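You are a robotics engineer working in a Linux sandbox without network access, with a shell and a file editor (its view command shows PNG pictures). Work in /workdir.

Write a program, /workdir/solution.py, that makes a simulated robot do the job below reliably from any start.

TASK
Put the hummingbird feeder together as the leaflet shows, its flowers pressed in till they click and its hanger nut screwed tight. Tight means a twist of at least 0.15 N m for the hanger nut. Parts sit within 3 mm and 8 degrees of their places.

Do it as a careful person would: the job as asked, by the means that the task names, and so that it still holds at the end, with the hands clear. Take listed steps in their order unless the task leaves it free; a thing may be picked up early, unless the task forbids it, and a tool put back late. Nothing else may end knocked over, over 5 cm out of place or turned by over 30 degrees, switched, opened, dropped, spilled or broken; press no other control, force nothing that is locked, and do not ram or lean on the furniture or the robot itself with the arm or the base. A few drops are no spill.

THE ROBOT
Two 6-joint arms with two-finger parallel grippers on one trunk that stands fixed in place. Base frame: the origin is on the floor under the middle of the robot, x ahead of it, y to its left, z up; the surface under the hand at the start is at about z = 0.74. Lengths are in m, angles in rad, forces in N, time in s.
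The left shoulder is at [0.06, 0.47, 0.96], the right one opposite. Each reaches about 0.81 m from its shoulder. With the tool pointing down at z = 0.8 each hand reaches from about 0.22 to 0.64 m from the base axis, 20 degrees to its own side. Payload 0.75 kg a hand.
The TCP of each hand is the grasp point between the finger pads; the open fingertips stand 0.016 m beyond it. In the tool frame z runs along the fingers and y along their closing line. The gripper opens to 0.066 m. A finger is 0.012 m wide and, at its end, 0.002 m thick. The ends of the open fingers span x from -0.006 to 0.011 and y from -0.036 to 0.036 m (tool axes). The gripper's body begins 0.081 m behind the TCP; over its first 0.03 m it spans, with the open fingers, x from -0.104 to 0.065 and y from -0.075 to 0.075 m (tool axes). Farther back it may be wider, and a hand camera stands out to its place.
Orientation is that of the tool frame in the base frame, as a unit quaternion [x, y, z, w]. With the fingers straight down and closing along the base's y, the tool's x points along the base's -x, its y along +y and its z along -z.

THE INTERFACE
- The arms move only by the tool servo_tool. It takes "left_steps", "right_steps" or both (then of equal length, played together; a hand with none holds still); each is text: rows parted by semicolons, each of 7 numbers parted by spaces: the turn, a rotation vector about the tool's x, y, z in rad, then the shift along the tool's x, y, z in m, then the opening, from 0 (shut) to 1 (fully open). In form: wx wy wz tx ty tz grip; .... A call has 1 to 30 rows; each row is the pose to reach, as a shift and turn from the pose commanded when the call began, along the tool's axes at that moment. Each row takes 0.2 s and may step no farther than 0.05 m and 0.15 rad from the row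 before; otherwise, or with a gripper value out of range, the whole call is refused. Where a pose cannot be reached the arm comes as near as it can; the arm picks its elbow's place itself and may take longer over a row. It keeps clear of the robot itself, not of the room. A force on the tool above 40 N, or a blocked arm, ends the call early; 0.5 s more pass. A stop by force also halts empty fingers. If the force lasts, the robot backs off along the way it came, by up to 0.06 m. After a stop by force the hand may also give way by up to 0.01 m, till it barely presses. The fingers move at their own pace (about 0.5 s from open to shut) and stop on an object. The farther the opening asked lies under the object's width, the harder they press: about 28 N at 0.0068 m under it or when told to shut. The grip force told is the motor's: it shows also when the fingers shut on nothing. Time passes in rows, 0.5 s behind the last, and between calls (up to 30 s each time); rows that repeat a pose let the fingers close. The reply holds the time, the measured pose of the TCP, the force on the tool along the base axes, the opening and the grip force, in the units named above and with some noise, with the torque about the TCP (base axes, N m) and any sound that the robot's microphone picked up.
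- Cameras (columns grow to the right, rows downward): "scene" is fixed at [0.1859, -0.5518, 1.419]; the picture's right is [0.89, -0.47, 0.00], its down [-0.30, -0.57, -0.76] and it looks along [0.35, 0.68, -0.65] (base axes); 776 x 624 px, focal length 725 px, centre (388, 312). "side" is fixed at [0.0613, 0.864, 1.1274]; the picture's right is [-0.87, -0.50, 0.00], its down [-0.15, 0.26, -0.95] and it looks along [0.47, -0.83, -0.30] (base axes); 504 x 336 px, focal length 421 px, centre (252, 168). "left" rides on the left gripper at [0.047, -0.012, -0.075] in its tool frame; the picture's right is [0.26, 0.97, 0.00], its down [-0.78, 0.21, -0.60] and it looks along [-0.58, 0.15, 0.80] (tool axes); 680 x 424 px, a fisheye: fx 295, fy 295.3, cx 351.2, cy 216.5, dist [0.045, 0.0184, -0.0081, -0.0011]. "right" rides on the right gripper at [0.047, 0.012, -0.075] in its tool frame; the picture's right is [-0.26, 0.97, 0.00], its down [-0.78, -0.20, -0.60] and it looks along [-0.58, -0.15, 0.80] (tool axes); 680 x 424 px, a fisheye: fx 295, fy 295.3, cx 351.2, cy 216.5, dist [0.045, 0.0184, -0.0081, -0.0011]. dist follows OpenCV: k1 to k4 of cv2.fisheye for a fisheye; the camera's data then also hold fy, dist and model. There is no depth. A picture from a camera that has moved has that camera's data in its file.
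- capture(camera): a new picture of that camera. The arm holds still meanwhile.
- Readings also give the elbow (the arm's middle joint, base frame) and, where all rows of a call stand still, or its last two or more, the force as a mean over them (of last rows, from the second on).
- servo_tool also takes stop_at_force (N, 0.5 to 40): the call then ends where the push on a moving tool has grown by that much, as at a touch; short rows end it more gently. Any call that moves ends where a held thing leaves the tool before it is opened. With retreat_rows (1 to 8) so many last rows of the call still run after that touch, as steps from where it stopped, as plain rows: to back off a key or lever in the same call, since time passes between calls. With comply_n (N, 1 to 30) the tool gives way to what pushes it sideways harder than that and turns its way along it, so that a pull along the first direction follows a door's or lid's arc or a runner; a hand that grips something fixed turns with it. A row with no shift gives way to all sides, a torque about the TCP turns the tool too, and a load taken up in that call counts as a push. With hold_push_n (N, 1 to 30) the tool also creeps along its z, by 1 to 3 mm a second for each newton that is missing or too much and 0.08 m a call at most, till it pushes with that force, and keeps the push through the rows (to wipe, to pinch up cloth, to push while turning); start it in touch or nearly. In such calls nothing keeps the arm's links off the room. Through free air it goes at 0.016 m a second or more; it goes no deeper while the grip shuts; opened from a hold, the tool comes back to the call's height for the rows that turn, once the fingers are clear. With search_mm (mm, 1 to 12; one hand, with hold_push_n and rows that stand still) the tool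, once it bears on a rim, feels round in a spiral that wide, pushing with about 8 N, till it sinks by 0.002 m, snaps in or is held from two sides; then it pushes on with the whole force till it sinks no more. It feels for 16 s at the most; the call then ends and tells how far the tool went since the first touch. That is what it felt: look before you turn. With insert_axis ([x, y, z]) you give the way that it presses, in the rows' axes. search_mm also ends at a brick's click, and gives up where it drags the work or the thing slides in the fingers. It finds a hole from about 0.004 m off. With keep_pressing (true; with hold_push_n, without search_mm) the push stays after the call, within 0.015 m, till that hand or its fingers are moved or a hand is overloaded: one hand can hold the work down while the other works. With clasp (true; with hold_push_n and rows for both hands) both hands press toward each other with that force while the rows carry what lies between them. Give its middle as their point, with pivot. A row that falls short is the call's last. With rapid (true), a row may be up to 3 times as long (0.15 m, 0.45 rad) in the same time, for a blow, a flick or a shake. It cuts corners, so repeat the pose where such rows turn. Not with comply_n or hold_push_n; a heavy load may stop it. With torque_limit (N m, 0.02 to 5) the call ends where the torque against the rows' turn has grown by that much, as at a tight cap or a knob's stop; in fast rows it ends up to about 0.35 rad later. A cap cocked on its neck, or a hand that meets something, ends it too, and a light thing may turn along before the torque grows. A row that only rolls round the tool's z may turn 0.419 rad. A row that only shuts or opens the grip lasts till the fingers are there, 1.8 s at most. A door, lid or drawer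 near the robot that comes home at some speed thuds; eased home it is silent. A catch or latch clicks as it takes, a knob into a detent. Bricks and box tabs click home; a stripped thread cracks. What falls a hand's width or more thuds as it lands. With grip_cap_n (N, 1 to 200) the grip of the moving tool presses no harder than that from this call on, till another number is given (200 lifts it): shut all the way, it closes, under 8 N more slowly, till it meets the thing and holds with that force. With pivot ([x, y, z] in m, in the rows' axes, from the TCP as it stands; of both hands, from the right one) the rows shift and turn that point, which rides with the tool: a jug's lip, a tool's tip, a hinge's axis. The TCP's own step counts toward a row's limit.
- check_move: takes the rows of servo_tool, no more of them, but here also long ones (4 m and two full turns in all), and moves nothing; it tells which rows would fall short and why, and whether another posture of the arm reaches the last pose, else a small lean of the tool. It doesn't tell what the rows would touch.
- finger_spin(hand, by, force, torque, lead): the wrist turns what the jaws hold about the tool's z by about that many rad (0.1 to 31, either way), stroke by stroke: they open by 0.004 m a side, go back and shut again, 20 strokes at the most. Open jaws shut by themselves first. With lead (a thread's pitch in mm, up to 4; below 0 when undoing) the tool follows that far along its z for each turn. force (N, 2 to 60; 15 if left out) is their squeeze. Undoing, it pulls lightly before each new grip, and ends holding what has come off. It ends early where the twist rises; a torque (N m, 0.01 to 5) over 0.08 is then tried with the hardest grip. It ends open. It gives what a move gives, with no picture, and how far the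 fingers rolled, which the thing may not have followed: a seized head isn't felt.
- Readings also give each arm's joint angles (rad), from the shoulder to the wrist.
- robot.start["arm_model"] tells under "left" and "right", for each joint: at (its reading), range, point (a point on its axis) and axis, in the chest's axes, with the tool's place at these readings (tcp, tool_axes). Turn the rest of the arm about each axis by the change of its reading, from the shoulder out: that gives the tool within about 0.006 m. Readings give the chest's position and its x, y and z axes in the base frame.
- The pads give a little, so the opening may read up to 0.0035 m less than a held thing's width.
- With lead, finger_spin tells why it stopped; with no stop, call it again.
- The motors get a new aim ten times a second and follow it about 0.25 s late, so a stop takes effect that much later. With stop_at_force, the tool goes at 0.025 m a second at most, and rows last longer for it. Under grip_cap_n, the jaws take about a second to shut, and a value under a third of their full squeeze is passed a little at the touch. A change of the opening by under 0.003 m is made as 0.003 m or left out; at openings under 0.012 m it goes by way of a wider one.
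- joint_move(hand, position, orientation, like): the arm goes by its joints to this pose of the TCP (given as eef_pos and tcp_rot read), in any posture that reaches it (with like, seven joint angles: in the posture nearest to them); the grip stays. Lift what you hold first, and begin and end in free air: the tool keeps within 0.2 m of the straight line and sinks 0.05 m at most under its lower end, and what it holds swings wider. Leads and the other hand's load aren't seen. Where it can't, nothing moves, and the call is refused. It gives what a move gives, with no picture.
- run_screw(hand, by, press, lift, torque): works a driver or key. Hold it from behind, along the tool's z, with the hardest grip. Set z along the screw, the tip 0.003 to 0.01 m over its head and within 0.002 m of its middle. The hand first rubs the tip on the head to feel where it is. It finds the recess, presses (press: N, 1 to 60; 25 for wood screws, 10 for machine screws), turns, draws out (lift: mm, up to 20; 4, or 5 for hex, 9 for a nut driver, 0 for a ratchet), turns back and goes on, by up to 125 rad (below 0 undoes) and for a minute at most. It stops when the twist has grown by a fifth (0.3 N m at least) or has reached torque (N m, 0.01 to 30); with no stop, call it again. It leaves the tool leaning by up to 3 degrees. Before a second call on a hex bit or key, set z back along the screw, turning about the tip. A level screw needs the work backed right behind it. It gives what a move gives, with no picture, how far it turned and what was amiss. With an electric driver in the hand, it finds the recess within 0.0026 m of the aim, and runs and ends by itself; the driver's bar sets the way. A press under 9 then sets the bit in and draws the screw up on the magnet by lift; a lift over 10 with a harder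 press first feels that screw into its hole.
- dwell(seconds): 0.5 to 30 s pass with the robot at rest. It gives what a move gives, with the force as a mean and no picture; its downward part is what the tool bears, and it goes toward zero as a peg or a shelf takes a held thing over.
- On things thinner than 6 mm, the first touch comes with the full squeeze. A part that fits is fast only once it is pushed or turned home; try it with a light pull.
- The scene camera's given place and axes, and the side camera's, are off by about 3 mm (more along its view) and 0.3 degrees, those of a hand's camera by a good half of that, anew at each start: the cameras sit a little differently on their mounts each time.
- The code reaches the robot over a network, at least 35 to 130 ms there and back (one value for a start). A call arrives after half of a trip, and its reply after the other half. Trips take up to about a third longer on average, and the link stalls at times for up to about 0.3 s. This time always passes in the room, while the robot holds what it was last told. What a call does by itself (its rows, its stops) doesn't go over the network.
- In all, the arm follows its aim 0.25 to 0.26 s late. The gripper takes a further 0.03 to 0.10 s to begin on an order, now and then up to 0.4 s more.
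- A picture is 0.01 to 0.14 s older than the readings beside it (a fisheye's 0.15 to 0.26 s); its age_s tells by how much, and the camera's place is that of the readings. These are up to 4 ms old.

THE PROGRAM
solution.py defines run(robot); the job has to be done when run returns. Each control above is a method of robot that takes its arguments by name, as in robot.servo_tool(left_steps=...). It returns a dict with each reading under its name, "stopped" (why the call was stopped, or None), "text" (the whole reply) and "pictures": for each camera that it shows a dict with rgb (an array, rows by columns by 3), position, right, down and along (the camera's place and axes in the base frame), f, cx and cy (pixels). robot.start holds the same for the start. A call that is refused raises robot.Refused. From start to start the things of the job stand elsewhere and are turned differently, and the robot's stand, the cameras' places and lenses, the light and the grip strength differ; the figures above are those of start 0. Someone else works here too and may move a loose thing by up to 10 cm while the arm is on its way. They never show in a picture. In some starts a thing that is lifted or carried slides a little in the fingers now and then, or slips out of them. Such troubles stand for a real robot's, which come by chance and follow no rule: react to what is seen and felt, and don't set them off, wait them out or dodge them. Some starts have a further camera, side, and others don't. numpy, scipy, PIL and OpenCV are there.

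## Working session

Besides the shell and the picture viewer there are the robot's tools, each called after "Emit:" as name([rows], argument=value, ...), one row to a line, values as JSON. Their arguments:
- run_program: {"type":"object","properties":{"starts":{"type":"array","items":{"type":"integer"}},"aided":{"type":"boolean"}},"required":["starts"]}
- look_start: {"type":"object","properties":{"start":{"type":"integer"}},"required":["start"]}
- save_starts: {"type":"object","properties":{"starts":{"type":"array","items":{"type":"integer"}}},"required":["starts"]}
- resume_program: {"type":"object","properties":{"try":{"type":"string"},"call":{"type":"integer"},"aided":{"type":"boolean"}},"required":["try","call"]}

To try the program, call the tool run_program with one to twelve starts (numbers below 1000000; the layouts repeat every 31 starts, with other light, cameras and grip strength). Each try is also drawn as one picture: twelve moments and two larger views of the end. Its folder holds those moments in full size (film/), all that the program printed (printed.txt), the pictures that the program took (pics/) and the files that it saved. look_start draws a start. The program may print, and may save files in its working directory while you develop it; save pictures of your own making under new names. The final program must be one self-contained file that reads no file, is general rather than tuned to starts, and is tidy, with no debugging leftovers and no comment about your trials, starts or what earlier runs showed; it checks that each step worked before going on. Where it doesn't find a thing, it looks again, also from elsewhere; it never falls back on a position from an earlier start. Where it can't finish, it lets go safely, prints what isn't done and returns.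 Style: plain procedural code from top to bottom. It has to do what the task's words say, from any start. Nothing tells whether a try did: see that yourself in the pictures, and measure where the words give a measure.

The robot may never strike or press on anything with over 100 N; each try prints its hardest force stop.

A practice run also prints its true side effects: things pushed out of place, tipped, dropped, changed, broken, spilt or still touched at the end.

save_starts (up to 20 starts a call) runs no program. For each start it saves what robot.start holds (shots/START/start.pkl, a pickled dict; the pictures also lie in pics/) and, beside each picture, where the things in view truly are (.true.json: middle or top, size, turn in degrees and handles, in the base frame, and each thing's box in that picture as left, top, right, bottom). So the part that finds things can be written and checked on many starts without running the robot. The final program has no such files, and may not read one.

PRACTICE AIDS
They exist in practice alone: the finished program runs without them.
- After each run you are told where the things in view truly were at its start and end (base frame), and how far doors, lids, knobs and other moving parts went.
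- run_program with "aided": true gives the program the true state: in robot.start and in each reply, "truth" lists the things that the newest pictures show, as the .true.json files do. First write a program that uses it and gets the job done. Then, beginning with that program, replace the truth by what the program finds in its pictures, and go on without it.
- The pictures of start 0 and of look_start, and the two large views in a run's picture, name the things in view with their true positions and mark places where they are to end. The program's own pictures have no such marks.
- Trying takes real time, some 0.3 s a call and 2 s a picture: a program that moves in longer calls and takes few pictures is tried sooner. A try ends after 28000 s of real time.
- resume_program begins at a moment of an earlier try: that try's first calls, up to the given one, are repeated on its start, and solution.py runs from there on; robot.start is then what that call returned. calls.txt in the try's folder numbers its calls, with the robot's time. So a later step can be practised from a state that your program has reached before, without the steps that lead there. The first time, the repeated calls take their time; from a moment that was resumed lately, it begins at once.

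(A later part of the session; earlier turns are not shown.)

```bash
cd /workdir; sed -n 338,420p src/c_job.py; echo ------; cat src/b_motion.py
```

```text
            is_handy = (flat_distance([worker["shoulder"], meeting_place(hands, world)], middle) < [0.62, 0.05]).any()
            hand = choose_hand(hands, worker["shoulder"] if is_handy else middle)
            for flower in strays(hand, world, middle - UP * 0.009, 0.11, 0.04):
                return hand, flower
    return None, None


def clutter(world):
    """Points on the feeder and on the things that stand about it."""
    feeder = [circle(0.1, 0.008, 60)[0], circle(PORT_RADIUS, 0.02, 20)[0], segment(UP * 0.02, UP * 0.075, 6)[0]]
    holder = [segment([-0.12, y, 0.018], [0.12, y, 0.018], 24)[0] for y in (-0.022, 0.022)]
    others = [place(world[kind], circle(RADIUS[kind], 0.026, 8)[0]) for kind in ("cup", "nut") if kind in world]
    return np.vstack([place(world["cover"], np.vstack(feeder)), place(world["holder"], np.vstack(holder)), *others])


def meeting_place(hands, world):
    """A free place on the table that both hands reach."""
    grid = level_grid((0.27, 0.5), (-0.2, 0.2), TABLE, 0.005)
    room = flat_distance(grid[:, None], clutter(world)).min(1)
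    farther = np.maximum(*(flat_distance(grid, hand["shoulder"]) for hand in hands))
    return grid[np.argmin(farther + (room < 0.05))]


def free_pose(hand, world, point, misfit):
    """The tool's pose at the point that is easy, clear of the things about, and has little of that misfit."""
    obstacles = clutter(world)
    poses = [tool_at(point, outward(hand, point) + yaw, tilt)
             for tilt in np.arange(-25, 46, 5) * DEG for yaw in np.arange(-110, 111, 10) * DEG]
    return min(poses, key=lambda pose: strain(hand, pose) + 0.15 * crowding(pose, obstacles) + misfit(pose[0])
               + 0.05 * wrap(yaw_of(pose) - outward(hand, point)) ** 2)


def plan_fetch(hand, world, flower):
    """The tool's axes for a steep grasp across a fallen flower."""
    def misfit(axes):
        return 2 * lean(-axes[:, 2]) ** 2 + 3 * (axes[:, 1] @ flower[0][:, 2]) ** 2

    return free_pose(hand, world, grasp_point("free flower", flower), misfit)[0]


def draw_clear(hand, world):
    """Draw the held flower out from under the perch, if it lies there."""
    middle = place(held_pose(hand), FLOWER_MIDDLE)
    short = RADIUS["cover"] + 0.025 - flat_distance(middle, world["cover"][1])
    if short > 0 and middle[2] < TABLE + 0.022:
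        move(hand, shifted(tool(hand), heading(bearing(middle - world["cover"][1])) * short + UP * 0.003), 0.008, 1)


def lay_down(hand, world, spot, facing):
    """Put the held flower down, as nearly on its side and with its stem toward the facing as the arm can."""
    def misfit(axes):
        return 2 * lean(axes @ hand["held"][0][:, 2], tumbled(spot, facing, LYING)[0][:, 2]) ** 2

    pose = free_pose(hand, world, spot + UP * 0.015, misfit)
    if travel(hand, view_pose(hand, spot), CLEAR) and move(hand, shifted(pose, UP * 0.06), 0.02):
        if descend(hand, shifted(pose, UP * 0.01), PINCH, 0.004):
            sink(hand)
            ease(hand)
    set_grip(hand, OPENING["flower"])
    withdraw(hand)


def pick_fallen(hands, world, seat):
    """Take a fallen flower so that it can be held upright. Gives the hand, or None if no flower lies about.

    That takes a slanting grasp of a flower that lies with its stem away from the hand. So it is first laid out
    like that on the free side of the table, if need be by way of a place that both hands reach.
    """
    locate(hands, world, "nut")
    locate(hands, world, "holder")
    worker, near = choose_hand(hands, seat), world["cover"][1]
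    bench, facing = np.array([0.46, 0.44 * worker["side"], TABLE]), -worker["side"] * np.pi / 2
    for _ in range(8):
        hand, flower = find_fallen(hands, world, worker, near)
        if hand is None:
            return None
        near = place(flower, FLOWER_MIDDLE)
        tilt, yaw = lean(flower[0][:, 2]), bearing(-flower[0][:, 2])
        on_bench = flat_distance(near, bench) < 0.07
        ready = on_bench and abs(tilt - LYING) < 0.35 and abs(wrap(yaw - facing)) < 0.5
        if ready:
            flower, axes = tumbled(near, yaw, LYING), tool_at(near, yaw, SLANT)[0]
        elif on_bench and tilt > 2.6:
------


# ---------------------------------------------------------------- the hands

def make_hand(robot, name):
    """All that is known of a hand. Its read pose is corrected by a tilt and a lift that pictures tell."""
    hand = {"robot": robot, "name": name, "side": 1 if name == "left" else -1, "opening": OPEN,
            "tilt": np.zeros(3), "lift": 0.0, "slack": np.zeros(3), "stretched": False, "clicked": False}
    hand["shoulder"] = np.array(robot.start["chest position"]) + [0.06, 0.47 * hand["side"], 0.0]
    note(hand, robot.start)
    hand["given mount"] = hand["mount"] = compose(invert(hand["pose"]), camera_pose(robot.start["pictures"][name]))
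    return hand


def read(hand, key):
    return np.array(hand["reading"][hand["name"] + "_" + key], float)


def note(hand, reading):
    hand["reading"] = reading
    hand["pose"] = Rotation.from_quat(read(hand, "tcp_rot")).as_matrix(), read(hand, "eef_pos")
    return reading


def arm_plane(hand):
    return turn(UP * bearing(read(hand, "elbow") - hand["shoulder"]))


def tool(hand):
    return turn(arm_plane(hand) @ hand["tilt"]) @ hand["pose"][0], hand["pose"][1] + UP * hand["lift"]


def tool_at(point, yaw, tilt, own_point=PINCH):
    """The tool's pose with its own point at that point, the fingers leaning toward the yaw by the tilt."""
    axes = turn(UP * yaw) @ turn([0, -tilt, 0]) @ np.diag([-1.0, 1.0, -1.0])
    return axes, np.asarray(point) - axes @ own_point


def yaw_of(pose):
    """The yaw of a tool's pose, as tool_at takes it."""
    return bearing(-pose[0][:, 0])


def shifted(pose, by):
    return pose[0], pose[1] + by


def wrist(hand, pose):
    return pose[1] - 0.2 * pose[0][:, 2] - hand["shoulder"]


def arm_angles(hand, pose):
    """The turn of the shoulder, its dip and the bend of the elbow."""
    w = wrist(hand, pose)
    half = np.arccos(min(np.linalg.norm(w) / 0.606, 0.999))
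    return np.array([bearing(w), -np.arcsin(unit(w)[2]) - half, 2 * half])


def strain(hand, pose):
    """How awkward a pose is: over 1 the arm is stretched, the wrist straight or the gripper close to the trunk."""
    span, angles = np.linalg.norm(wrist(hand, pose)), arm_angles(hand, pose)
    forearm = heading(angles[0]) * np.cos(angles[1] + angles[2]) - UP * np.sin(angles[1] + angles[2])
    back = place(pose, [[0.08, 0.075, -0.1], [0.08, -0.075, -0.1]])[:, 0].min()
    excess = [(span - 0.55) / 0.04, (0.75 - lean(pose[0][:, 2], forearm)) / 0.45, (0.16 - back) / 0.02]
    return (np.maximum(0.0, excess) ** 2).sum()


def outward(hand, point):
    return bearing(np.asarray(point) - hand["shoulder"])


def view_pose(hand, point, distance=0.17):
    """An easy pose in which the fingers point at the point from that distance."""
    options = [(strain(hand, pose) + (tilt - 0.15) ** 2 + 0.3 * yaw ** 2, pose)
               for tilt in np.arange(0, 40, 3) * DEG for yaw in np.array([0, 20, 40]) * DEG * hand["side"]
               for pose in [tool_at(point, outward(hand, point) + yaw, tilt, UP * distance / np.cos(tilt))]]
    return min(options, key=lambda option: option[0])[1]


def play(hand, rows, **options):
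    """Run the rows. A joint that has moved is left at that edge of its friction's dead band."""
    before = arm_angles(hand, hand["pose"])
    text = "; ".join(" ".join(f"{value:.5f}" for value in (*row, hand["opening"] / OPEN)) for row in rows)
    reply = note(hand, hand["robot"].servo_tool(**{hand["name"] + "_steps": text}, **options))
    after = arm_angles(hand, hand["pose"])
    hand["slack"] = np.where(abs(after - before) > 0.003, DEAD_BAND * np.sign(after - before), hand["slack"])
    hand["stretched"] = min(before[2], after[2]) < 0.8
    hand["clicked"] |= "snap" in reply["text"] or "click" in reply["text"]
    return reply


def take_up(hand, wanted):
    """The extra joint turns that cross the friction's dead band, and the row that makes them."""
    extra = np.where(abs(wanted) > 0.0015, DEAD_BAND * np.sign(wanted) - hand["slack"], 0.0)
    axes, position = hand["pose"]
    across = arm_plane(hand)[:, 1]
    joints = (UP, hand["shoulder"]), (across, hand["shoulder"]), (across, read(hand, "elbow"))
    twists = [np.concatenate([axis @ axes, np.cross(axis, position - point) @ axes]) for axis, point in joints]
    return extra, extra @ twists


def move(hand, pose, step=0.03, rest=0):
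    """Go straight to the pose. The rows count from where the tool is read, which takes up the arm's sag."""
    while True:
        start, now = hand["pose"], tool(hand)
        way = np.concatenate([turn_vector(now[0].T @ pose[0]), (pose[1] - now[1]) @ start[0]])
        count = int(max(np.linalg.norm(way[:3]) / 0.11, np.linalg.norm(way[3:]) / step)) + 1
        rows = [way * min(k / count, 1) for k in range(1, min(count + rest, 30) + 1)]
        wanted = arm_angles(hand, compose(start, (turn(rows[-1][:3]), rows[-1][3:]))) - arm_angles(hand, start)
        extra, row = take_up(hand, wanted)
        hand["slack"] = np.clip(hand["slack"] + wanted + extra, -DEAD_BAND, DEAD_BAND)
        reply = play(hand, np.array(rows) + row)
        if count <= 30 or reply["stopped"]:
            return not reply["stopped"]


def descend(hand, pose, point, sideways=0.001):
    """Lower a point of the tool to its place in that pose, in steps that each also put it right sideways.

    The steps all go down, so that the shoulder's friction keeps its side. After an overshoot they begin anew.
    A touch ends them. Tells whether the point has about got there.
    """
    for step in range(18):
        error = place(pose, point) - place(tool(hand), point)
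        height, off = -error[2], flat_distance(error, 0.0) / sideways
        if step and read(hand, "contact_force")[2] > BEARING:
            ease(hand)
            return height < 0.005
        if step < 9 and height < (-0.001 if off > 2 else -0.002):
            height = 0.012
        elif height < (0.001 if off < 1 else -0.001):
            break
        else:
            height = min(height - 0.0007, height * (0.3 if off < 1 else 0.5), 0.012)
        if not move(hand, shifted(pose, UP * height), 0.01, 1):
            return False
    return True


def set_grip(hand, width):
    hand["opening"] = width
    play(hand, [STILL] * 3)
    return float(read(hand, "gripper_width"))


def travel(hand, pose, height):
    """Go to the pose by way of that height."""
    start = tool(hand)
    stops = [shifted(p, UP * (height - p[1][2])) for p in (start, pose) if p[1][2] < height - 0.01]
    return all(move(hand, stop, 0.025) for stop in stops + [pose])


# ---------------------------------------------------------------- looking

def look(hand):
    """Take a picture once the hand has come to rest, which takes longer when the arm is or was nearly straight."""
    time.sleep(2.0 if hand["stretched"] else 0.5)
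    hand["view"] = view = make_view(hand["robot"].capture(camera=hand["name"])["pictures"][hand["name"]])
    hand["pose"] = compose((view["axes"], view["eye"]), invert(hand["given mount"]))
    return aim_view(hand, view)


def aim_view(hand, view):
    pose = tool(hand)
    view["axes"], view["eye"] = compose(pose, hand["mount"])
    view["pivot"] = pose[1]
    return view


def calibrate_mount(hand, view):
    """Find how the camera sits on the hand from the edges of the open fingers."""
    own = dict(view, axes=hand["mount"][0], eye=hand["mount"][1], hidden=np.zeros_like(view["hidden"]))
    slack = (0.003, 0.003, 0.0015, 0.002)
    result = fit(own, "fingers", level_pose(np.zeros(3)), slack, (16, 12, 8, 5, 3, 2, 2), own["eye"])
    if result["score"] > 0.4:
        hand["mount"] = compose(invert(result["pose"]), hand["mount"])
    aim_view(hand, view)


def levelled(result):
    return result["guess"][0] @ turn(UP * result["change"][2]), result["guess"][1] + result["change"][3:]


def correct(hand, view, result):
    """A part that stands level at a known height tells how the hand is off. Gives the part's pose."""
    hand["tilt"] = hand["tilt"] - arm_plane(hand).T @ (result["change"][:3] * [1, 1, 0])
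    hand["lift"] = np.clip(hand["lift"] - result["change"][5], -0.008, 0.008)
    aim_view(hand, view)
    return shifted(levelled(result), -UP * result["change"][5])


def sight(hand, kind, expected, view=None, within=0.14, avoid=(), least=None):
    """Where the hand's camera sees a part at rest that is expected at about that pose; None if it doesn't."""
    view, least = view or look(hand), least or LEAST[kind]
    if kind == "free flower":
        result = fit(without_perch(view), kind, expected, (0.001, 0.1, 0.015, 0.015), (24, 18, 12, 8, 5, 3, 2, 2))
        return result["pose"] if result["score"] > least else None
    tells_tilt = kind not in ("flower", "holder")
    doubt = (0.04 if tells_tilt else 0.001, 0.004)
    slack, windows = (doubt[0], 0.3, 0.03, doubt[1]), search_windows(view, kind, expected[1])
    result = fit(view, kind, expected, slack, windows, view["pivot"])
    if result["score"] < 0.65 or not is_sane(result, doubt):
        others = [fit_any_yaw(view, kind, expected, slack, windows, view["pivot"]),
                  find(view, kind, expected[1][2], doubt, expected[1], within, avoid)]
        result = max((other for other in others if other and is_sane(other, doubt) and other["score"] > least),
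                     key=lambda other: other["score"], default=None)
    if not result:
        return None
    return correct(hand, view, result) if tells_tilt else levelled(result)


def creep_axis(hand, inward):
    return [round(float(v), 4) for v in hand["pose"][0].T @ unit(-UP - inward * arm_plane(hand)[:, 0])]


def press(hand, force, rows=8, inward=0.45, row=STILL):
    """Creep down till the tool pushes with that force. The soft arm pushes straight down if it aims a little inward."""
    return play(hand, [row] * rows, hold_push_n=force, insert_axis=creep_axis(hand, inward))
```

```bash
cd /workdir; cat src/a_vision.py
```

```text
"""Assemble the hummingbird feeder: cover, five flowers, ant moat cup, hanger nut.

The arms' readings are some degrees off, so every part is measured in pictures by
fitting its outline, and each hand is steered by what a hand camera sees.
Lengths are in m and angles in rad. A pose is (rotation matrix, position); a part's
origin lies on its axis, at its foot.
"""
import time

import cv2
import numpy as np
from scipy.ndimage import gaussian_filter1d
from scipy.spatial.transform import Rotation

UP = np.array([0.0, 0.0, 1.0])
DEG = np.pi / 180
FIFTH = 2 * np.pi / 5

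# The table, the height at which the hands cross it, and the places that they look at to search it.
TABLE = 0.74
TABLE_X = (0.17, 0.80)
TABLE_Y = (-0.50, 0.62)
CLEAR = 0.92
SPOTS = [np.array([x, y, TABLE]) for x in (0.33, 0.55) for y in (-0.3, -0.1, 0.1, 0.35)]

# The sizes of the parts.
ROD_TOP = 0.098
PORT_RADIUS = 0.0548
PORT_TOP = 0.0142
SLOT_PITCH = 0.047
SLOT_FLOOR = 0.009
FLOWER_TOP = 0.024
FLOWER_RIM = 0.0225
FLOWER_BARREL = 0.0089
FLOWER_MIDDLE = UP * 0.016
NUT_RADIUS = 0.0129
NUT_BODY = 0.016
RADIUS = {"dish": 0.079, "cover": 0.103, "holder": 0.122, "cup": 0.025, "nut": 0.016, "flower": 0.013}
YAW_PERIOD = {"cover": FIFTH, "flower": FIFTH, "nut": np.pi}

# The share of its outline that a picture has to show for a part to be recognised.
LEAST = {"dish": 0.3, "cover": 0.3, "holder": 0.42, "cup": 0.42, "nut": 0.42, "flower": 0.42, "free flower": 0.25}

# The cover's height on the dish. Over the cover: where a part is seated, and where it touches if it misses.
# How far off a part may come down and still go in.
COVER_SEAT = 0.027
SEAT = {"flower": 0.006, "cup": 0.030, "nut": 0.064}
TOUCH = {"flower": PORT_TOP, "cup": ROD_TOP - COVER_SEAT, "nut": ROD_TOP - COVER_SEAT}
PLAY = {"cover": 0.004, "flower": 0.0014, "cup": 0.002, "nut": 0.0025}

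# The tilts at which a loose flower rests, and the slant of the fingers that take one from its side.
LYING = 76 * DEG
RESTS = np.array([0.0, LYING, np.pi])
SLANT = 50 * DEG

# How the parts are gripped, and the twist that tightens the nut (N m).
GRASP_HEIGHT = {"dish": 0.075, "cover": 0.024, "flower": 0.0245, "cup": 0.017, "nut": 0.012, "ring": 0.030}
GRASP_TILT = {"dish": 0.0, "cover": 0.0, "flower": 0.15, "cup": 0.15, "nut": 0.1}
OPEN = 0.066
OPENING = {"dish": OPEN, "cover": OPEN, "flower": 0.042, "free flower": 0.042, "cup": OPEN, "nut": 0.06, "ring": 0.042}
WIDTHS = {"dish": (0.002, 0.008), "cover": (0.023, 0.037), "flower": (0.017, 0.029), "free flower": (0.011, 0.029),
          "cup": (0.038, 0.056), "nut": (0.02, 0.032)}
TWIST = 0.29

# The arms: half the friction's dead band in the three big joints, and an upward force that is more than friction (N).
DEAD_BAND = np.array([0.003, 0.011, 0.005])
BEARING = 10.0

# Points of the tool, and a row that stands still.
PINCH = np.array([0.003, 0.0, 0.009])
TIPS = np.array([0.0, 0.0, 0.016])
STILL = np.zeros(6)


class Unfinished(Exception):
    """A step of the job could not be done."""


# ---------------------------------------------------------------- geometry

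def unit(v):
    return v / np.linalg.norm(v, axis=-1, keepdims=True)


def turn(vector):
    return Rotation.from_rotvec(vector).as_matrix()


def turn_vector(matrix):
    return Rotation.from_matrix(matrix).as_rotvec()


def heading(angle):
    angle = np.asarray(angle, float)
    return np.stack([np.cos(angle), np.sin(angle), 0 * angle], -1)


def bearing(v):
    return np.arctan2(v[1], v[0])


def wrap(angle, period=2 * np.pi):
    return (angle + period / 2) % period - period / 2


def level_pose(position, yaw=0.0):
    return turn(UP * yaw), np.array(position, float)


def compose(a, b):
    return a[0] @ b[0], a[0] @ b[1] + a[1]


def invert(a):
    return a[0].T, -a[0].T @ a[1]


def place(pose, points):
    return np.asarray(points) @ pose[0].T + pose[1]


def flat_distance(a, b):
    return np.linalg.norm((np.asarray(a) - b)[..., :2], axis=-1)


def lean(a, b=UP):
    return np.arccos(np.clip(a @ b, -1, 1))


def level_grid(x_range, y_range, z, step):
    return np.stack(np.meshgrid(np.arange(*x_range, step), np.arange(*y_range, step), [z]), -1).reshape(-1, 3)


def crossing(eyes, points):
    """Where the lines of sight from the eyes through the points meet."""
    across = [np.eye(3) - np.outer(ray, ray) for ray in unit(np.array(points) - eyes)]
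    return np.linalg.solve(sum(across), sum(a @ eye for a, eye in zip(across, eyes)))


# ---------------------------------------------------------------- pictures

def camera_pose(picture):
    axes = np.stack([picture["right"], picture["down"], picture["along"]], 1)
    return Rotation.from_matrix(axes).as_matrix(), np.array(picture["position"], float)


def make_view(picture):
    """Colour channels relative to the grey of the table, with the camera's data."""
    rgb = picture["rgb"].astype(np.float32)
    top = rgb.max(2)
    grey = (top - rgb.min(2) < 0.3 * top) & (top > 70)
    rgb /= np.median(rgb[grey], axis=0) if grey.sum() > 1000 else 150.0
    r, g, b = cv2.split(rgb)
    smooth = cv2.GaussianBlur(rgb, (0, 0), 1.2)
    dark = cv2.morphologyEx(np.uint8(smooth.max(2) < 0.4), cv2.MORPH_OPEN, np.ones((7, 7), np.uint8))
    count, labels, stats, _ = cv2.connectedComponentsWithStats(dark)
    robot_parts = np.isin(labels, [i for i in range(1, count) if stats[i, cv2.CC_STAT_AREA] > 2500])
    axes, eye = camera_pose(picture)
    return {
        "axes": axes,
        "eye": eye,
        "focal": np.array([picture["f"], picture.get("fy", picture["f"])]),
        "centre": np.array([picture["cx"], picture["cy"]]),
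        "dist": picture.get("dist"),
        "hidden": cv2.dilate(np.float32(robot_parts), np.ones((7, 7), np.uint8)),
        "light": (r + g + b) / 3,
        "r": r,
        "red": r - g,
        "warm": r - b,
        "yellow": g - b,
        "petal": g - 0.35 * r - 0.65 * b,
        "rgb": rgb,
    }


def pixels(view, points):
    q = (points - view["eye"]) @ view["axes"]
    if view["dist"] is None:
        return q[..., :2] / np.maximum(q[..., 2:], 1e-3) * view["focal"] + view["centre"]
    radius = np.hypot(q[..., 0], q[..., 1]) + 1e-12
    angle = np.minimum(np.arctan2(radius, q[..., 2]), 1.5)
    bent = angle * np.polyval([*view["dist"][::-1], 1.0], angle ** 2)
    return q[..., :2] * (bent / radius)[..., None] * view["focal"] + view["centre"]


def sample(image, uv, outside=0.0):
    flat = np.clip(uv, -10, 5000).astype(np.float32).reshape(-1, 2)
    padded = np.resize(flat, (-(-len(flat) // 1024), 1024, 2))
    values = cv2.remap(image, padded, None, cv2.INTER_LINEAR, borderValue=float(outside))
    return values.ravel()[:len(flat)].reshape(uv.shape[:-1])


def colour_mask(view, colour):
    """1 where a pixel has the colour, 0 where not."""
    if "is_" + colour not in view:
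        r, g, b = cv2.split(cv2.GaussianBlur(view["rgb"], (0, 0), 0.8))
        if colour == "red":
            mask = (r - g > 0.1 * r + 0.03) & (g - b < 0.3 * (r - g))
        elif colour == "yellow":
            mask = (g - b > 0.5 * g + 0.03) & (g > 0.68 * r)
        else:
            mask = (r - b > 0.22 * r + 0.03) & (g - b > 0.6 * (r - g)) & (r > 0.95 * g)
        view["is_" + colour] = np.float32(mask)
    return view["is_" + colour]


def hiding(view, mask):
    return dict(view, hidden=np.maximum(view["hidden"], cv2.dilate(mask, np.ones((3, 3)))))


def without_flowers(view):
    return hiding(view, colour_mask(view, "yellow"))


def without_perch(view):
    return hiding(view, cv2.morphologyEx(colour_mask(view, "red"), cv2.MORPH_TOPHAT, np.ones((21, 21))))


# ---------------------------------------------------------------- outlines of the parts

def circle(radius, z, count, centre=(0.0, 0.0)):
    out = heading((np.arange(count) + 0.5) * 2 * np.pi / count)
    return out * radius + [centre[0], centre[1], z], np.cross(UP, out), out


def segment(a, b, count):
    a, b = np.array(a, float), np.array(b, float)
    return a + (b - a) * (np.arange(count)[:, None] + 0.5) / count, np.tile(unit(b - a), (count, 1))


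def crease(points, tangents, out, eye, keep=None):
    """Points of a sharp edge with the direction across it, as seen from the eye."""
    across = unit(np.cross(tangents, points - eye))
    across *= np.where((across * out).sum(1) < 0, -1, 1)[:, None]
    return (points, across) if keep is None else (points[keep], across[keep])


def rim(radius, z, count, eye, side=0, centre=(0.0, 0.0)):
    """A round edge: all of it (side 0), the half that faces the eye (1) or the far half (-1)."""
    points, tangents, out = circle(radius, z, count, centre)
    return crease(points, tangents, out, eye, side * (unit(eye - points) * out).sum(1) >= 0.03 * abs(side))


def tube(points, tangents, radius, eye):
    """Both flanks of a round bar."""
    rays = points - eye
    rays -= tangents * (rays * tangents).sum(1, keepdims=True)
    sine = np.minimum(radius / np.linalg.norm(rays, axis=1, keepdims=True), 0.99)
    side = unit(np.cross(tangents, rays)) * np.sqrt(1 - sine ** 2)
    across = np.vstack([side - unit(rays) * sine, -side - unit(rays) * sine])
    return np.vstack([points, points]) + radius * across, across


def petal_radius(angle):
    return 0.01192 + 0.00159 * np.cos(5 * angle)


def unhidden(edges, eye, is_solid):
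    """Those points of the edges past which the eye sees the background and not the part itself."""
    points, across = (np.vstack(part) for part in zip(*edges))
    past = (points + across * 0.0007)[:, None] + unit(points - eye)[:, None] * np.linspace(-0.045, 0.045, 91)[:, None]
    clear = ~is_solid(*np.moveaxis(past, -1, 0)).any(1)
    return points[clear], across[clear]


def in_flower(x, y, z):
    flare = np.clip((z - 0.018) / 0.0043, 0, 1)
    width = FLOWER_BARREL + (petal_radius(np.arctan2(y, x)) - FLOWER_BARREL) * flare
    return (z > 0) & (z < FLOWER_TOP) & (np.hypot(x, y) < np.where(z < 0.0094, 0.0035, width))


def in_nut(x, y, z):
    width = np.interp(z, [NUT_BODY, 0.02, 0.023, 0.024], [NUT_RADIUS, 0.004, 0.004, 0])
    body = (z > NUT_BODY - 0.001) & (np.hypot(x, y) < width)
    return body | (np.hypot(np.hypot(x, z - 0.037) - 0.014, y) < 0.0018)


def flower_outline(eye, with_stem):
    angle = np.arange(50) * FIFTH / 10
    points = heading(angle) * petal_radius(angle)[:, None] + UP * FLOWER_TOP
    tangents = unit(np.roll(points, -1, 0) - np.roll(points, 1, 0))
    out = np.cross(tangents, UP)
    points[((eye - points) * out).sum(1) > 0, 2] -= 0.001
    edges = [crease(points, tangents, out, eye), rim(FLOWER_BARREL, 0.0094, 28, eye),
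             tube(*segment(UP * 0.0105, UP * 0.017, 4), FLOWER_BARREL, eye)]
    if with_stem:
        edges += [rim(0.003, 0.0, 14, eye), tube(*segment(UP * 0.001, UP * 0.008, 5), 0.004, eye)]
    return [(unhidden(edges, eye, in_flower), "petal", 1), (rim(0.0012, 0.0169, 16, eye), "petal", -1)]


def nut_outline(eye):
    """From above the brass flank mirrors the table, so that only the shoulder shows an edge."""
    angle = np.linspace(-0.9, np.pi + 0.9, 26)
    out = np.stack([np.cos(angle), 0 * angle, np.sin(angle)], 1)
    edges = [tube(out * 0.014 + UP * 0.037, np.cross([0, 1.0, 0], out), 0.0017, eye)]
    if lean(unit(eye)) < 0.6:
        edges += [rim(NUT_RADIUS, NUT_BODY, 60, eye)]
    else:
        edges += [rim(NUT_RADIUS, NUT_BODY, 40, eye, -1), rim(NUT_RADIUS, 0.0, 40, eye, 1),
                  tube(*segment(UP * 0.002, UP * 0.012, 5), NUT_RADIUS, eye)]
    return [(unhidden(edges, eye, in_nut), "yellow", 1)]


def cover_outline(eye):
    edges = [(tube(*circle(0.1003, 0.0075, 60)[:2], 0.0022, eye), "red", 1),
             (rim(0.0839, 0.0086, 60, eye, -1), "red", 1)]
    for k in range(5):
        out = heading((k + 0.5) * FIFTH)
        edges += [(rim(0.00436, 0.0119, 12, eye, 0, heading(k * FIFTH) * PORT_RADIUS), "red", -1),
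                  (tube(*segment(out * 0.087 + UP * 0.0074, out * 0.096 + UP * 0.0074, 4), 0.0019, eye), "red", 1)]
    return edges


def dish_outline(eye):
    tip = crease(*circle(0.0018, ROD_TOP, 12), eye)
    far = (tip[0] * eye)[:, :2].sum(1) < -0.7 * 0.0018 * np.linalg.norm(eye[:2])
    return [(rim(0.0785, 0.0341, 90, eye), "light", 1), (rim(0.0522, -0.0005, 40, eye), "light", -1),
            (tube(*segment(UP * 0.04, UP * 0.094, 18), 0.0026, eye), "warm", 1),
            ((tip[0][far], tip[1][far]), "warm", 1)]


def cup_outline(eye):
    return [(rim(0.0245, 0.026, 40, eye, -1), "red", 1), (rim(0.0219, 0.026, 40, eye), "r", -1),
            (rim(0.0233, 0.0033, 40, eye, 1), "red", 1),
            (tube(*segment(UP * 0.006, UP * 0.014, 3), 0.0237, eye), "red", 1),
            (tube(*segment(UP * 0.015, UP * 0.024, 3), 0.0242, eye), "red", 1),
            (rim(0.00784, 0.028, 16, eye), "r", 1), (rim(0.00322, 0.028, 10, eye), "r", -1)]


def holder_outline(eye):
    edges = []
    for axis, half, count in ((heading(0), 0.025, 10), (heading(np.pi / 2), 0.119, 36)):
        for out in (axis, -axis):
            middle, along = out * (0.144 - half), np.cross(UP, out) * half
            foot, top = (crease(*segment(middle - along + UP * z, middle + along + UP * z, count), out, eye)
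                         for z in (0.0, 0.018))
            facing = (eye - middle) @ out
            edges.append((foot if facing > 0 else top, "warm", 1))
            if facing > 0.03:
                edges.append((top, "r", 1))
    return edges


def fingers_outline(eye):
    corners = np.array([[-0.02046, 0.0382, -0.04], [-0.0016, 0.0331, 0.0132],
                        [0.00905, 0.03585, 0.0138], [0.0144, 0.04625, -0.012]])
    edges = []
    for side in (1, -1):
        a, b, c, d = corners * [1, side, 1]
        edges += [(crease(*segment(a, b, 24), [0, -side, 0], eye), "light", -1),
                  (crease(*segment(c, d, 16), [0, side, 1], eye), "light", -1)]
    return edges


def outline(kind, eye):
    """The edges of a part in its own frame: (points, across), channel, and 1 if the channel falls across them."""
    if kind in ("flower", "free flower"):
        return flower_outline(eye, with_stem=kind == "free flower")
    return {"nut": nut_outline, "cover": cover_outline, "dish": dish_outline, "cup": cup_outline,
            "holder": holder_outline, "fingers": fingers_outline}[kind](eye)


# ---------------------------------------------------------------- fitting outlines to pictures

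def measure_edges(view, kind, pose, window):
    """For the outline's points in view: where they are, and how many pixels off the picture has the edge."""
    edges = outline(kind, place(invert(pose), view["eye"]))
    points = place(pose, np.vstack([e[0][0] for e in edges]))
    across = np.vstack([e[0][1] for e in edges]) @ pose[0].T
    scale = np.linalg.norm(points - view["eye"], axis=1) / view["focal"][0]
    uv = pixels(view, points)
    step = pixels(view, points + across * scale[:, None]) - uv
    steps = np.arange(-window - 2, window + 2.01, 0.5)
    lines = uv[:, None] + steps[:, None] * step[:, None]
    bundle = lines + np.array([-1, 0, 1])[:, None, None, None] * (step[:, ::-1] * [1, -1])[:, None]
    profile = np.zeros(lines.shape[:2])
    first = 0
    for (part, _), channel, sign in edges:
        if len(part):
            rows = slice(first, first + len(part))
            profile[rows] = -sign * sample(view[channel], bundle[:, rows]).mean(0)
            first += len(part)
    slope = 2 * gaussian_filter1d(profile, 1.2, axis=1, order=1, mode="nearest")
    hidden = sample(view["hidden"], lines + 2 * np.sign(lines - view["centre"]), 1.0) > 0.1
    slope[hidden] = 0
    i = np.arange(len(points))
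    k = np.argmax((slope * np.exp(-0.35 * (steps / window) ** 2))[:, 3:-3], 1) + 3
    for _ in range(2):
        k = k + (slope[i, k + 1] > slope[i, k]) - 1 * (slope[i, k - 1] > slope[i, k])
    a, b, c = slope[i, k - 1], slope[i, k], slope[i, k + 1]
    offset = steps[k] + 0.5 * np.clip(0.5 * (a - c) / np.minimum(a - 2 * b + c, -1e-9), -1, 1)
    shown = ~hidden[:, len(steps) // 2]
    found = shown & (b > 0.02) & (a > 0) & (c > 0)
    return points, across / scale[:, None], offset, found, shown


def fit(view, kind, guess, slack, windows=(10, 6, 4, 3, 2, 2), pivot=None):
    """Fit a part's outline, starting at the guess.

    slack tells how far off the guess may be: tilt, yaw, sideways, height. The tilt is about the pivot.
    Gives the pose, the change that led to it, the share of the outline that agrees and the share in view.
    """
    pivot = guess[1] if pivot is None else pivot
    prior = np.diag(1 / np.array(slack, float)[[0, 0, 1, 2, 2, 3]] ** 2)
    change, pose = np.zeros(6), guess
    for window in windows:
        points, across, offset, found, shown = measure_edges(view, kind, pose, window)
        rows = np.column_stack([np.cross(points - pivot, across)[:, :2],
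                                np.cross(points - pose[1], across) @ pose[0][:, 2], across])[found]
        step = np.zeros(6)
        for spread in max(0.5, window / 4) * np.array([4, 3, 2, 1.5, 1, 1, 1]):
            weighted = rows.T / (1 + ((offset[found] - rows @ step) / spread) ** 2) / max(0.7, window / 4) ** 2
            step = np.linalg.solve(weighted @ rows + prior, weighted @ offset[found] - prior @ change)
        change += step
        tilt = turn([change[0], change[1], 0])
        pose = tilt @ guess[0] @ turn(UP * change[2]), pivot + tilt @ (guess[1] + change[3:] - pivot)
    agree = (abs(offset[found] - rows @ step) < max(1.0, window / 3)).sum()
    return {"pose": pose, "guess": guess, "change": change, "shown": shown.mean(), "votes": agree - 0.3 * shown.sum(),
            "score": agree / (shown.sum() + 0.25 * (~shown).sum() + 5)}


def fit_any_yaw(view, kind, guess, slack, windows=(16, 10, 6, 4, 3, 2, 2), pivot=None):
    period = YAW_PERIOD.get(kind)
    yaws = [0.0] if period is None else np.arange(6) * period / 6
    starts = [(guess[0] @ turn(UP * yaw), guess[1]) for yaw in yaws]
    fits = [fit(view, kind, start, slack, windows, pivot) for start in starts]
    return max(fits, key=lambda result: result["votes"])


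def tumbled(middle, yaw, tilt):
    """The pose of a flower that is tilted so that its stem points toward the yaw."""
    axes = turn(UP * yaw) @ turn([0, -tilt, 0])
    return axes, middle - axes @ FLOWER_MIDDLE


def merit(result):
    """Of the poses of a fallen flower that have the same outline, the likeliest is a natural rest over the table."""
    sunk = max(0.0, TABLE - place(result["pose"], FLOWER_MIDDLE)[2])
    return result["score"] - 0.2 * abs(RESTS - lean(result["pose"][0][:, 2])).min() - 20 * sunk


def fit_fallen(view, middle):
    """Fit a flower that may lie any way round."""
    def fit_from(start):
        axes, eye = compose(invert(start), (view["axes"], view["eye"]))
        result = fit(dict(view, axes=axes, eye=eye), "free flower", level_pose(np.zeros(3)), (0.3, 0.3, 0.01, 0.01),
                     search_windows(view, "flower", start[1]), FLOWER_MIDDLE)
        return dict(result, pose=compose(start, result["pose"]))

    fits = []
    for first in (0, 15):
        fits += [fit_from(tumbled(middle, yaw * DEG, tilt)) for yaw in range(first, 360, 30) for tilt in (*RESTS, 2.3)]
        fits.append(fit_from(max(fits, key=merit)["pose"]))
        middle = place(fits[-1]["pose"], FLOWER_MIDDLE)
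    return max(fits, key=merit)


def search_pattern(kind):
    """The part's colour, points that should show it, points around that shouldn't, and the grid step."""
    if kind == "cover":
        inner = np.vstack([circle(r, 0.012, n)[0] for r, n in ((0.03, 6), (0.075, 14))])
        return "red", inner, circle(0.118, 0.005, 16)[0], 0.008
    if kind == "cup":
        inner = np.vstack([circle(0.019, z, 8)[0] for z in (0.008, 0.026)])
        return "red", inner, circle(0.04, 0.014, 14)[0], 0.004
    if kind == "nut":
        inner = np.vstack([circle(0.009, z, 6)[0] for z in (0.004, 0.013)])
        return "brass", inner, np.vstack([circle(r, 0.006, 10)[0] for r in (0.024, 0.034)]), 0.003
    if kind == "flower":
        return "yellow", circle(0.006, 0.009, 8)[0], circle(0.024, 0.009, 10)[0], 0.003
    if kind == "dish":
        around = np.vstack([circle(r, z, 6)[0] for r, z in ((0.016, 0.05), (0.016, 0.08), (0.035, 0.02))])
        return "brass", segment(UP * 0.037, UP * 0.095, 10)[0], around, 0.002
    x = np.linspace(-0.108, 0.108, 7)
    inner = [[u, v, 0.018] for u in x for v in (-0.016, 0.016)]
    sides = [[u, v, 0.009] for u in x for v in (-0.048, 0.048)]
    ends = [[u, v, 0.009] for u in (-0.14, 0.14) for v in (-0.015, 0, 0.015)]
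    return "brass", np.array(inner), np.array(sides + ends), 0.008


def candidates(view, kind, z, near, within, avoid=(), most=5):
    """Level poses at height z at which the picture has a patch of the part's colour and size."""
    colour, inner, around, step = search_pattern(kind)
    mask = colour_mask(view, colour)
    grid = level_grid(TABLE_X, TABLE_Y, z, step)
    grid = grid[flat_distance(grid, near) < within]
    for centre, radius in avoid:
        grid = grid[flat_distance(grid, centre) > radius]
    close = cv2.dilate(mask, np.ones((25, 25) if kind in ("cover", "holder") else (5, 5), np.uint8))
    grid = grid[sample(close, pixels(view, grid + UP * inner[:, 2].mean())) > 0]
    if not len(grid):
        return []
    likely = np.where(view["hidden"] > 0, np.float32(0.3), mask)
    yaws = np.arange(0, 180, 10) * DEG if kind == "holder" else [0.0]
    scores = np.array([sample(likely, pixels(view, grid[:, None] + inner @ turn(UP * yaw).T), 0.3).mean(1)
                       - sample(likely, pixels(view, grid[:, None] + around @ turn(UP * yaw).T), 0.3).mean(1)
                       for yaw in yaws])
    best, poses = scores.max(0), []
    while len(poses) < most and best.max() > 0.3:
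        i = np.argmax(best)
        poses.append(level_pose(grid[i], yaws[np.argmax(scores[:, i])]))
        best[flat_distance(grid, grid[i]) < min(RADIUS[kind], 0.04)] = -1
    return sorted(poses, key=lambda pose: flat_distance(pose[1], near)) if kind == "flower" else poses


def search_windows(view, kind, position):
    size = RADIUS[kind] * view["focal"][0] / np.linalg.norm(position - view["eye"])
    return np.maximum(2, np.round(min(0.3 * size, 20) * np.array([1, 0.7, 0.45, 0.3, 0.2, 0.1, 0.1])))


def is_sane(result, doubt):
    return (np.hypot(*result["change"][:2]) < 2.5 * doubt[0] + 0.02 and abs(result["change"][5]) < 3 * doubt[1] + 0.008
            and result["shown"] > 0.3)


def find(view, kind, z, doubt, near=np.zeros(3), within=2.0, avoid=()):
    """The best fit of a part that stands level at height z, or None. doubt: the camera's tilt and height error."""
    best = None
    for guess in candidates(view, kind, z, near, within, avoid):
        slack = (doubt[0], 0.3, 0.03, doubt[1])
        result = fit_any_yaw(view, kind, guess, slack, search_windows(view, kind, guess[1]), view.get("pivot"))
        if is_sane(result, doubt) and (best is None or result["score"] > best["score"]):
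            best = result
        if best is not None and best["score"] > 0.75:
            break
    return best if best is not None and best["score"] > 0.45 else None
```

```bash
cd /workdir; cat tools/sub.py; cat tools/one.py; cat exp/fresh.py; cat exp/e_slip.py; ls runs | tail -50 | tr '\n' ' '; cat src/z_dev.py
```

```text
A,B,C='/workdir/src/a_vision.py','/workdir/src/b_motion.py','/workdir/src/c_job.py'
def sub(path, old, new):
    s=open(path).read(); assert s.count(old)==1,(path,old,s.count(old)); open(path,'w').write(s.replace(old,new))
from views import *
def pic(run,i):
    run=glob.glob('/workdir/runs/%s*'%run)[0]
    f=[f for f in sorted(glob.glob(run+'/pics/*.png')) if not os.path.basename(f).startswith('000_')][i]
    p=json.load(open(f[:-4]+'.json')); p['rgb']=cv2.imread(f)[...,::-1].copy()
    w=make_view(p); w['bgr']=p['rgb'][...,::-1]
    if 'scene' not in f: w['pivot']=w['eye']+w['axes']@pivot_cam('left' if 'left' in f else 'right')
    return w
def full(view,kind,pose,txt=''):
    pts,ac,off,found,shown=measure_edges(view,kind,pose,2); im=view['bgr'].copy()
    for q,ok,sh in zip(pixels(view,pts),found&(abs(off)<1),shown):
        if sh: cv2.circle(im,tuple(int(x) for x in q*16),24,(0,255,0) if ok else (255,0,0),-1,cv2.LINE_AA,4)
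    cv2.putText(im,txt,(2,14),0,.5,(255,0,255),1); return im


def fresh(robot, calibrate=True):
    """hands and world for a resumed run that saved no state"""
    start = dict(robot.dwell(seconds=0.5))
    start['pictures'] = {n: robot.capture(camera=n)['pictures'][n] for n in ('left', 'right')}
    start.setdefault('chest position', [0, 0, 0.96])
    robot.start = start
    hands = [make_hand(robot, n) for n in ('left', 'right')]
    for hand in hands:
        if calibrate and read(hand, 'gripper_width') > 0.035:
            set_grip(hand, OPEN); calibrate_mount(hand, look(hand))
    return hands, {"covered": True, "filled": []}


_rng = np.random.default_rng(SEED)
_carry = carry
_dropped = set()
_world = [None]
def carry(hand, position, yaw, clearance):
    n = len(_world[0]['filled'])
    if n not in _dropped and n in WHICH and is_holding(hand) and clearance:
        _dropped.add(n)
        share = _rng.uniform(*SHARE)
        at = held_pose(hand)[1] + (position - held_pose(hand)[1]) * share
        at[2] = TABLE + _rng.uniform(0.06, 0.13)
        _carry(hand, at, plan_yaw(hand, at), clearance)
        hand["opening"] = 0.03
        play(hand, [[0, 0, 0, *_rng.uniform(-0.02, 0.02, 2), 0]])
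        set_grip(hand, 0.0)
        print('F DROP at', at * 1e3)
    return _carry(hand, position, yaw, clearance)


def run(robot):
    hands, world = load_state(STATE, robot)
    _world[0] = world
    try:
        fit_flowers(hands, world)
        print('F all in')
    except Unfinished as e:
        print('F unfinished', e)
    for hand in hands: park(hand)
050_start126 050_start127 050_start128 050_start129 050_start152 050_start153 051_start125 052_start125 053_start153 054_start152 055_start153 056_start130 056_start131 056_start132 056_start133 056_start134 056_start135 057_start130 057_start133 058_start136 058_start137 058_start138 058_start139 058_start140 058_start141 059_start142 059_start143 059_start144 059_start145 059_start146 059_start147 059_start148 059_start149 059_start150 059_start151 059_start154 059_start155 060_start156 060_start157 060_start158 060_start159 060_start160 060_start161 060_start162 060_start163 060_start164 060_start165 060_start166 060_start167 061_start161 

# ================================================================ DEV ONLY
import pickle as _pk, time as _time, traceback as _tb
np.set_printoptions(precision=1, suppress=True, linewidth=170)
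_LOG, _VIEWS, _TRUTH = [], [], {}
_N = [0]
_print = print
_OUT = []
def print(*a, **k):
    import io; b = io.StringIO(); _print(*a, file=b, **k); _OUT.append(b.getvalue())
    t = b.getvalue()
    if globals().get('VERBOSE') or not t.startswith(('#', '  ', '==', 'A ', 'B ', 'C ', 'D ', 'E ')) or 'left the tool' in t or 'FAILED' in t or 'push_flower' in t: _print(t[:300] if 'Traceback' not in t else t, end='' if t[:300].endswith('\n') else '\n')
class _Proxy:
    def __init__(s, r): s._r = r; s.start = r.start; s.Refused = r.Refused; s._note('start', {}, r.start)
    def _note(s, k, a, d):
        for c, p in d.get('pictures', {}).items(): p['tag'] = '%03d_%s' % (_N[0], c)
        e = {x: v for x, v in d.items() if x != 'pictures'}
        e['pics'] = {c: {x: v for x, v in p.items() if x != 'rgb'} for c, p in d.get('pictures', {}).items()}
        _LOG.append((k, a, e))
        if d.get('truth'):
            _TRUTH.clear()
            for t in d['truth']: _TRUTH.setdefault(t['name'], []).append(t)
        extra = [l for l in d.get('text', '').split('\n') if not l.startswith(('clock', 'left_', 'right_', 'chest', 'truth')) and 'joints allow' not in l and not (l.startswith('stops so far') and not d.get('stopped'))]
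        if k not in ('start', 'capture') and (d.get('stopped') or any(extra)): print('   [%d %s] %s' % (_N[0], k, ' | '.join(extra)[:400]))
    def __getattr__(s, k):
        def f(**a):
            d = getattr(s._r, k)(**a); _N[0] += 1; s._note(k, a, d); return d
        return f
_make_view, _fit = make_view, fit
def make_view(picture):
    v = _make_view(picture); v['dev'] = {'rgb': picture['rgb'], 'tag': picture.get('tag'), 'fits': {}}; _VIEWS.append(v['dev']); return v
def fit(view, kind, guess, *a, **k):
    r = _fit(view, kind, guess, *a, **k)
    fits = view['dev']['fits']; uv0 = pixels(view, r['pose'][1]); key = (kind, int(uv0[0] // 60), int(uv0[1] // 60)) if kind == 'flower' else kind
    if key not in fits or fits[key]['score'] < r['score'] + 0.03:
        pts, ac, off, found, shown = measure_edges(view, kind, r['pose'], 2)
        fits[key] = {'score': r['score'], 'uv': pixels(view, pts), 'ok': found & (abs(off) < 1), 'shown': shown, 'kind': kind, 'pose': r['pose'], 'cam': (view['axes'], view['eye'])}
    return r
def tr(name, near=None):
    ts = _TRUTH.get(name, [])
    if near is not None: ts = sorted(ts, key=lambda t: np.linalg.norm(np.array(t['centre']) - near))[:1]
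    return ' '.join('%s c%s foot%.3f yaw%.0f tilt%s' % (name, t['centre'], t['foot_top_z'][0], t['yaw'], t['tilt']) for t in ts)
def st(hand, tag=''):
    p = tool(hand)
    print('#%d %s %s t%.0f tcp%s tilt%s lift%.1f F%s w%.1f' % (_N[0], tag, hand['name'], hand['reading']['clock'], p[1] * 1e3, hand['tilt'] / DEG, hand['lift'] * 1e3, read(hand, 'contact_force'), read(hand, 'gripper_width') * 1e3))
def save_state(name, hands, world):
    _pk.dump(([{k: v for k, v in h.items() if k not in ('robot', 'view')} for h in hands], world), open(name + '.pkl', 'wb')); print('== state', name, 'at call', _N[0])
def load_state(path, robot):
    hands, world = _pk.load(open(path, 'rb'))
    world.setdefault('filled', [])
    for h in hands:
        h['robot'] = robot; h.setdefault('opening', h.get('grip', 1) * 0.066); h.setdefault('slack', np.zeros(3)); h.setdefault('clicked', False); h.setdefault('stretched', False)
        if 'left_eef_pos' in robot.start: note(h, robot.start)
        else: note(h, h['reading'])
    return hands, world
_NAMES = {'dish': 'feeder dish', 'cover': 'feeder cover', 'cup': 'ant moat cup', 'nut': 'hanger nut', 'flower': 'flower port', 'holder': 'flower holder'}
_KIND = [None]
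def _true(kind, near):
    ts = sorted(_TRUTH.get(_NAMES[kind], []), key=lambda t: np.linalg.norm(np.array(t['centre']) - near))
    return ts[0] if ts else None
def _tstr(kind, near):
    t = _true(kind, near)
    return 'true none' if not t else 'true %s tilt%s' % (np.array([*t['centre'][:2], t['foot_top_z'][0]]) * 1e3, t['tilt'])
def _wrap(name, after, before=None):
    if name not in globals(): return
    f = globals()[name]
    def g(*a, **k):
        if before: before(*a, **k)
        r = f(*a, **k); after(r, *a, **k); return r
    globals()[name] = g
def _score(kind):
    return ' '.join('%.2f' % f['score'] for f in _VIEWS[-1]['fits'].values() if f['kind'].endswith(kind))
def _rel(hand, kind, seat):
    """estimated and true offset of the held part from its seat, in the arm's plane"""
    p = held_pose(hand); A = arm_plane(hand); t = _true(kind, p[1]); c = _true('dish' if kind == 'cover' else 'cover', seat)
    s = 'est %s tilt %.1f' % ((p[1] - seat) @ A * 1e3, lean(p[0][:, 2]) / DEG)
    if t and c:
        q = np.array(c['centre'])
        if kind == 'flower': q = min(q + heading((c['yaw'] - 18) * DEG + np.arange(5) * FIFTH) * PORT_RADIUS, key=lambda x: flat_distance(x, t['centre']))
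        d = np.array(t['centre']) - q; d[2] = t['foot_top_z'][0] - seat[2]
        s += ' true %s tilt %s ERR %s %s' % (d @ A * 1e3, t['tilt'], kind, (p[1] - seat - d) @ A * 1e3)
    return s
_wrap('locate', lambda r, hands, world, kind, *a: print('#%d locate %s %s %s sc %s %s lift %.1f tilt %s' % (_N[0], kind, r[0]['name'], r[1][1] * 1e3, _score(kind), _tstr(kind, r[1][1]), r[0]['lift'] * 1e3, r[0]['tilt'][:2] / DEG)))
_wrap('is_seated', lambda r, view, world, kind, port=0: print('   seated?', kind, port, r, _score(kind)))
_wrap('push_flower', lambda r, *a: print('#%d push_flower' % _N[0], r))
_wrap('reach', lambda r, hand, kind, part, axes: print('#%d  reach %s tilt %.0f %s sc %s' % (_N[0], kind, lean(-axes[:, 2]) / DEG, 'FAILED' if r is None else place(invert(tool(hand)), grasp_point(kind, r)) * 1e3, _score(kind))))
def _refit_before(hand, kind, view=None): hand['dev held'] = hand['grasped']; _KIND[0] = kind
_wrap('refit', lambda r, hand, kind, view=None: print('#%d  refit %s w%.1f %s d%s rot%s sc %s / cover %s' % (_N[0], kind, read(hand, 'gripper_width') * 1e3, r, (hand['held'][1] - hand['dev held'][1]) * 1e3, turn_vector(hand['held'][0] @ hand['dev held'][0].T) / DEG, _score(kind), _score('cover'))), _refit_before)
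_wrap('lower_onto', lambda r, hand, seat, yaw, touch: print('#%d  lowered %s %s end %s' % (_N[0], _KIND[0], r, (held_pose(hand)[1] - seat) @ arm_plane(hand) * 1e3)), lambda hand, seat, yaw, touch: print('#%d  hover %s' % (_N[0], _rel(hand, _KIND[0], seat))))
def _fl(p): return '%s tilt %.0f stem %.0f %s' % (place(p, UP * .012) * 1e3, lean(p[0][:, 2]) / DEG, bearing(-p[0][:, 2]) / DEG, _tstr('flower', place(p, UP * .012)))
_wrap('find_fallen', lambda r, *a: print('F#%d found' % _N[0], 'none' if r[0] is None else r[0]['name'] + ' ' + _fl(r[1])))
_wrap('grasp', lambda r, hand, kind, part, axes: kind == 'free flower' and print('F#%d grasp %s w%.1f yaw %.0f tilt %.0f F%s' % (_N[0], r, read(hand, 'gripper_width') * 1e3, yaw_of((axes,)) / DEG, np.arcsin(axes[2, 0]) / -DEG, read(hand, 'contact_force')), _tstr('flower', tool(hand)[1])))
_wrap('lay_down', lambda r, hand, world, spot, facing: print('F#%d laid yaw %.0f tilt %.0f' % (_N[0], yaw_of(tool(hand)) / DEG, np.arcsin(tool(hand)[0][2, 0]) / -DEG), _tstr('flower', spot)))
def _yaws():
    y = [(_true(k, 0) or {}).get('yaw', np.nan) for k in ('nut', 'dish')]
    return 'rel %.0f dish %.0f' % (wrap(y[0] - y[1], 360), y[1])
def _roll_after(r, hand, angle, step, **o):
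    if o: print('#%d   roll %.2f j7 %.2f z%.1f Fz %.1f Tz %.2f w%.1f g%.0f' % (_N[0], angle, read(hand, 'joint angles')[6], tool(hand)[1][2] * 1e3, read(hand, 'contact_force')[2], read(hand, 'torque')[2], read(hand, 'gripper_width') * 1e3, read(hand, 'gripper_force')))
_wrap('roll', _roll_after)
_wrap('measure_nut', lambda r, hand, nut, facing: print('#%d  nut %s sc %s %s %s' % (_N[0], None if r is None else '%s yaw %.0f/%s' % (r[1] * 1e3, bearing(r[0][:, 0]) / DEG % 180, (_true('nut', 0) or {}).get('yaw', 0) % 180), _score('nut'), _tstr('nut', nut[1]), _yaws())))
for _n in ('survey', 'fit_cover', 'fit_flowers', 'fit_on_rod', 'screw_nut'):
    _wrap(_n, lambda r, hands, world, *a, _n=_n: (world.__setitem__('dev stage', _n + ''.join(a)), save_state(_n + ''.join(a), hands, world)))
def _probe(r, hands, world):
    if not PROBE or not _TRUTH: return
    hand = choose_hand(hands, world["cover"][1]); facing = outward(hand, world["cover"][1])
    print('PROBE start', _yaws())
    nut = measure_nut(hand, approach_nut(hand, world, facing), facing)
    if nut is None: return
    grip_ring(hand, nut, facing); press(hand, 28); s = ''
    for k in range(9):
        play(hand, [[0, 0, 0.04, 0, 0, 0]] * 2, hold_push_n=28)
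        y = _yaws().split(); s += ' %.2f/%s/%s' % (read(hand, 'torque')[2], y[1], y[3])
        if read(hand, 'torque')[2] > 0.5: break
    print('PROBE', s); let_go(hand, 0.042); rise(hand, 0.06)
PROBE = True
_wrap('screw_nut', _probe)
_run = run
def run(robot):
    try:
        p = _Proxy(robot); _run(p)
        if robot.start.get('truth'): p.capture(camera='scene'); print('END', _yaws())
    except Exception: print(_tb.format_exc())
    _pk.dump(_LOG, open('log.pkl', 'wb'))
    _pk.dump([{k: v for k, v in d.items() if k != 'rgb'} for d in _VIEWS], open('fits.pkl', 'wb'))
    open('dev.txt', 'w').write(''.join(_OUT))
```

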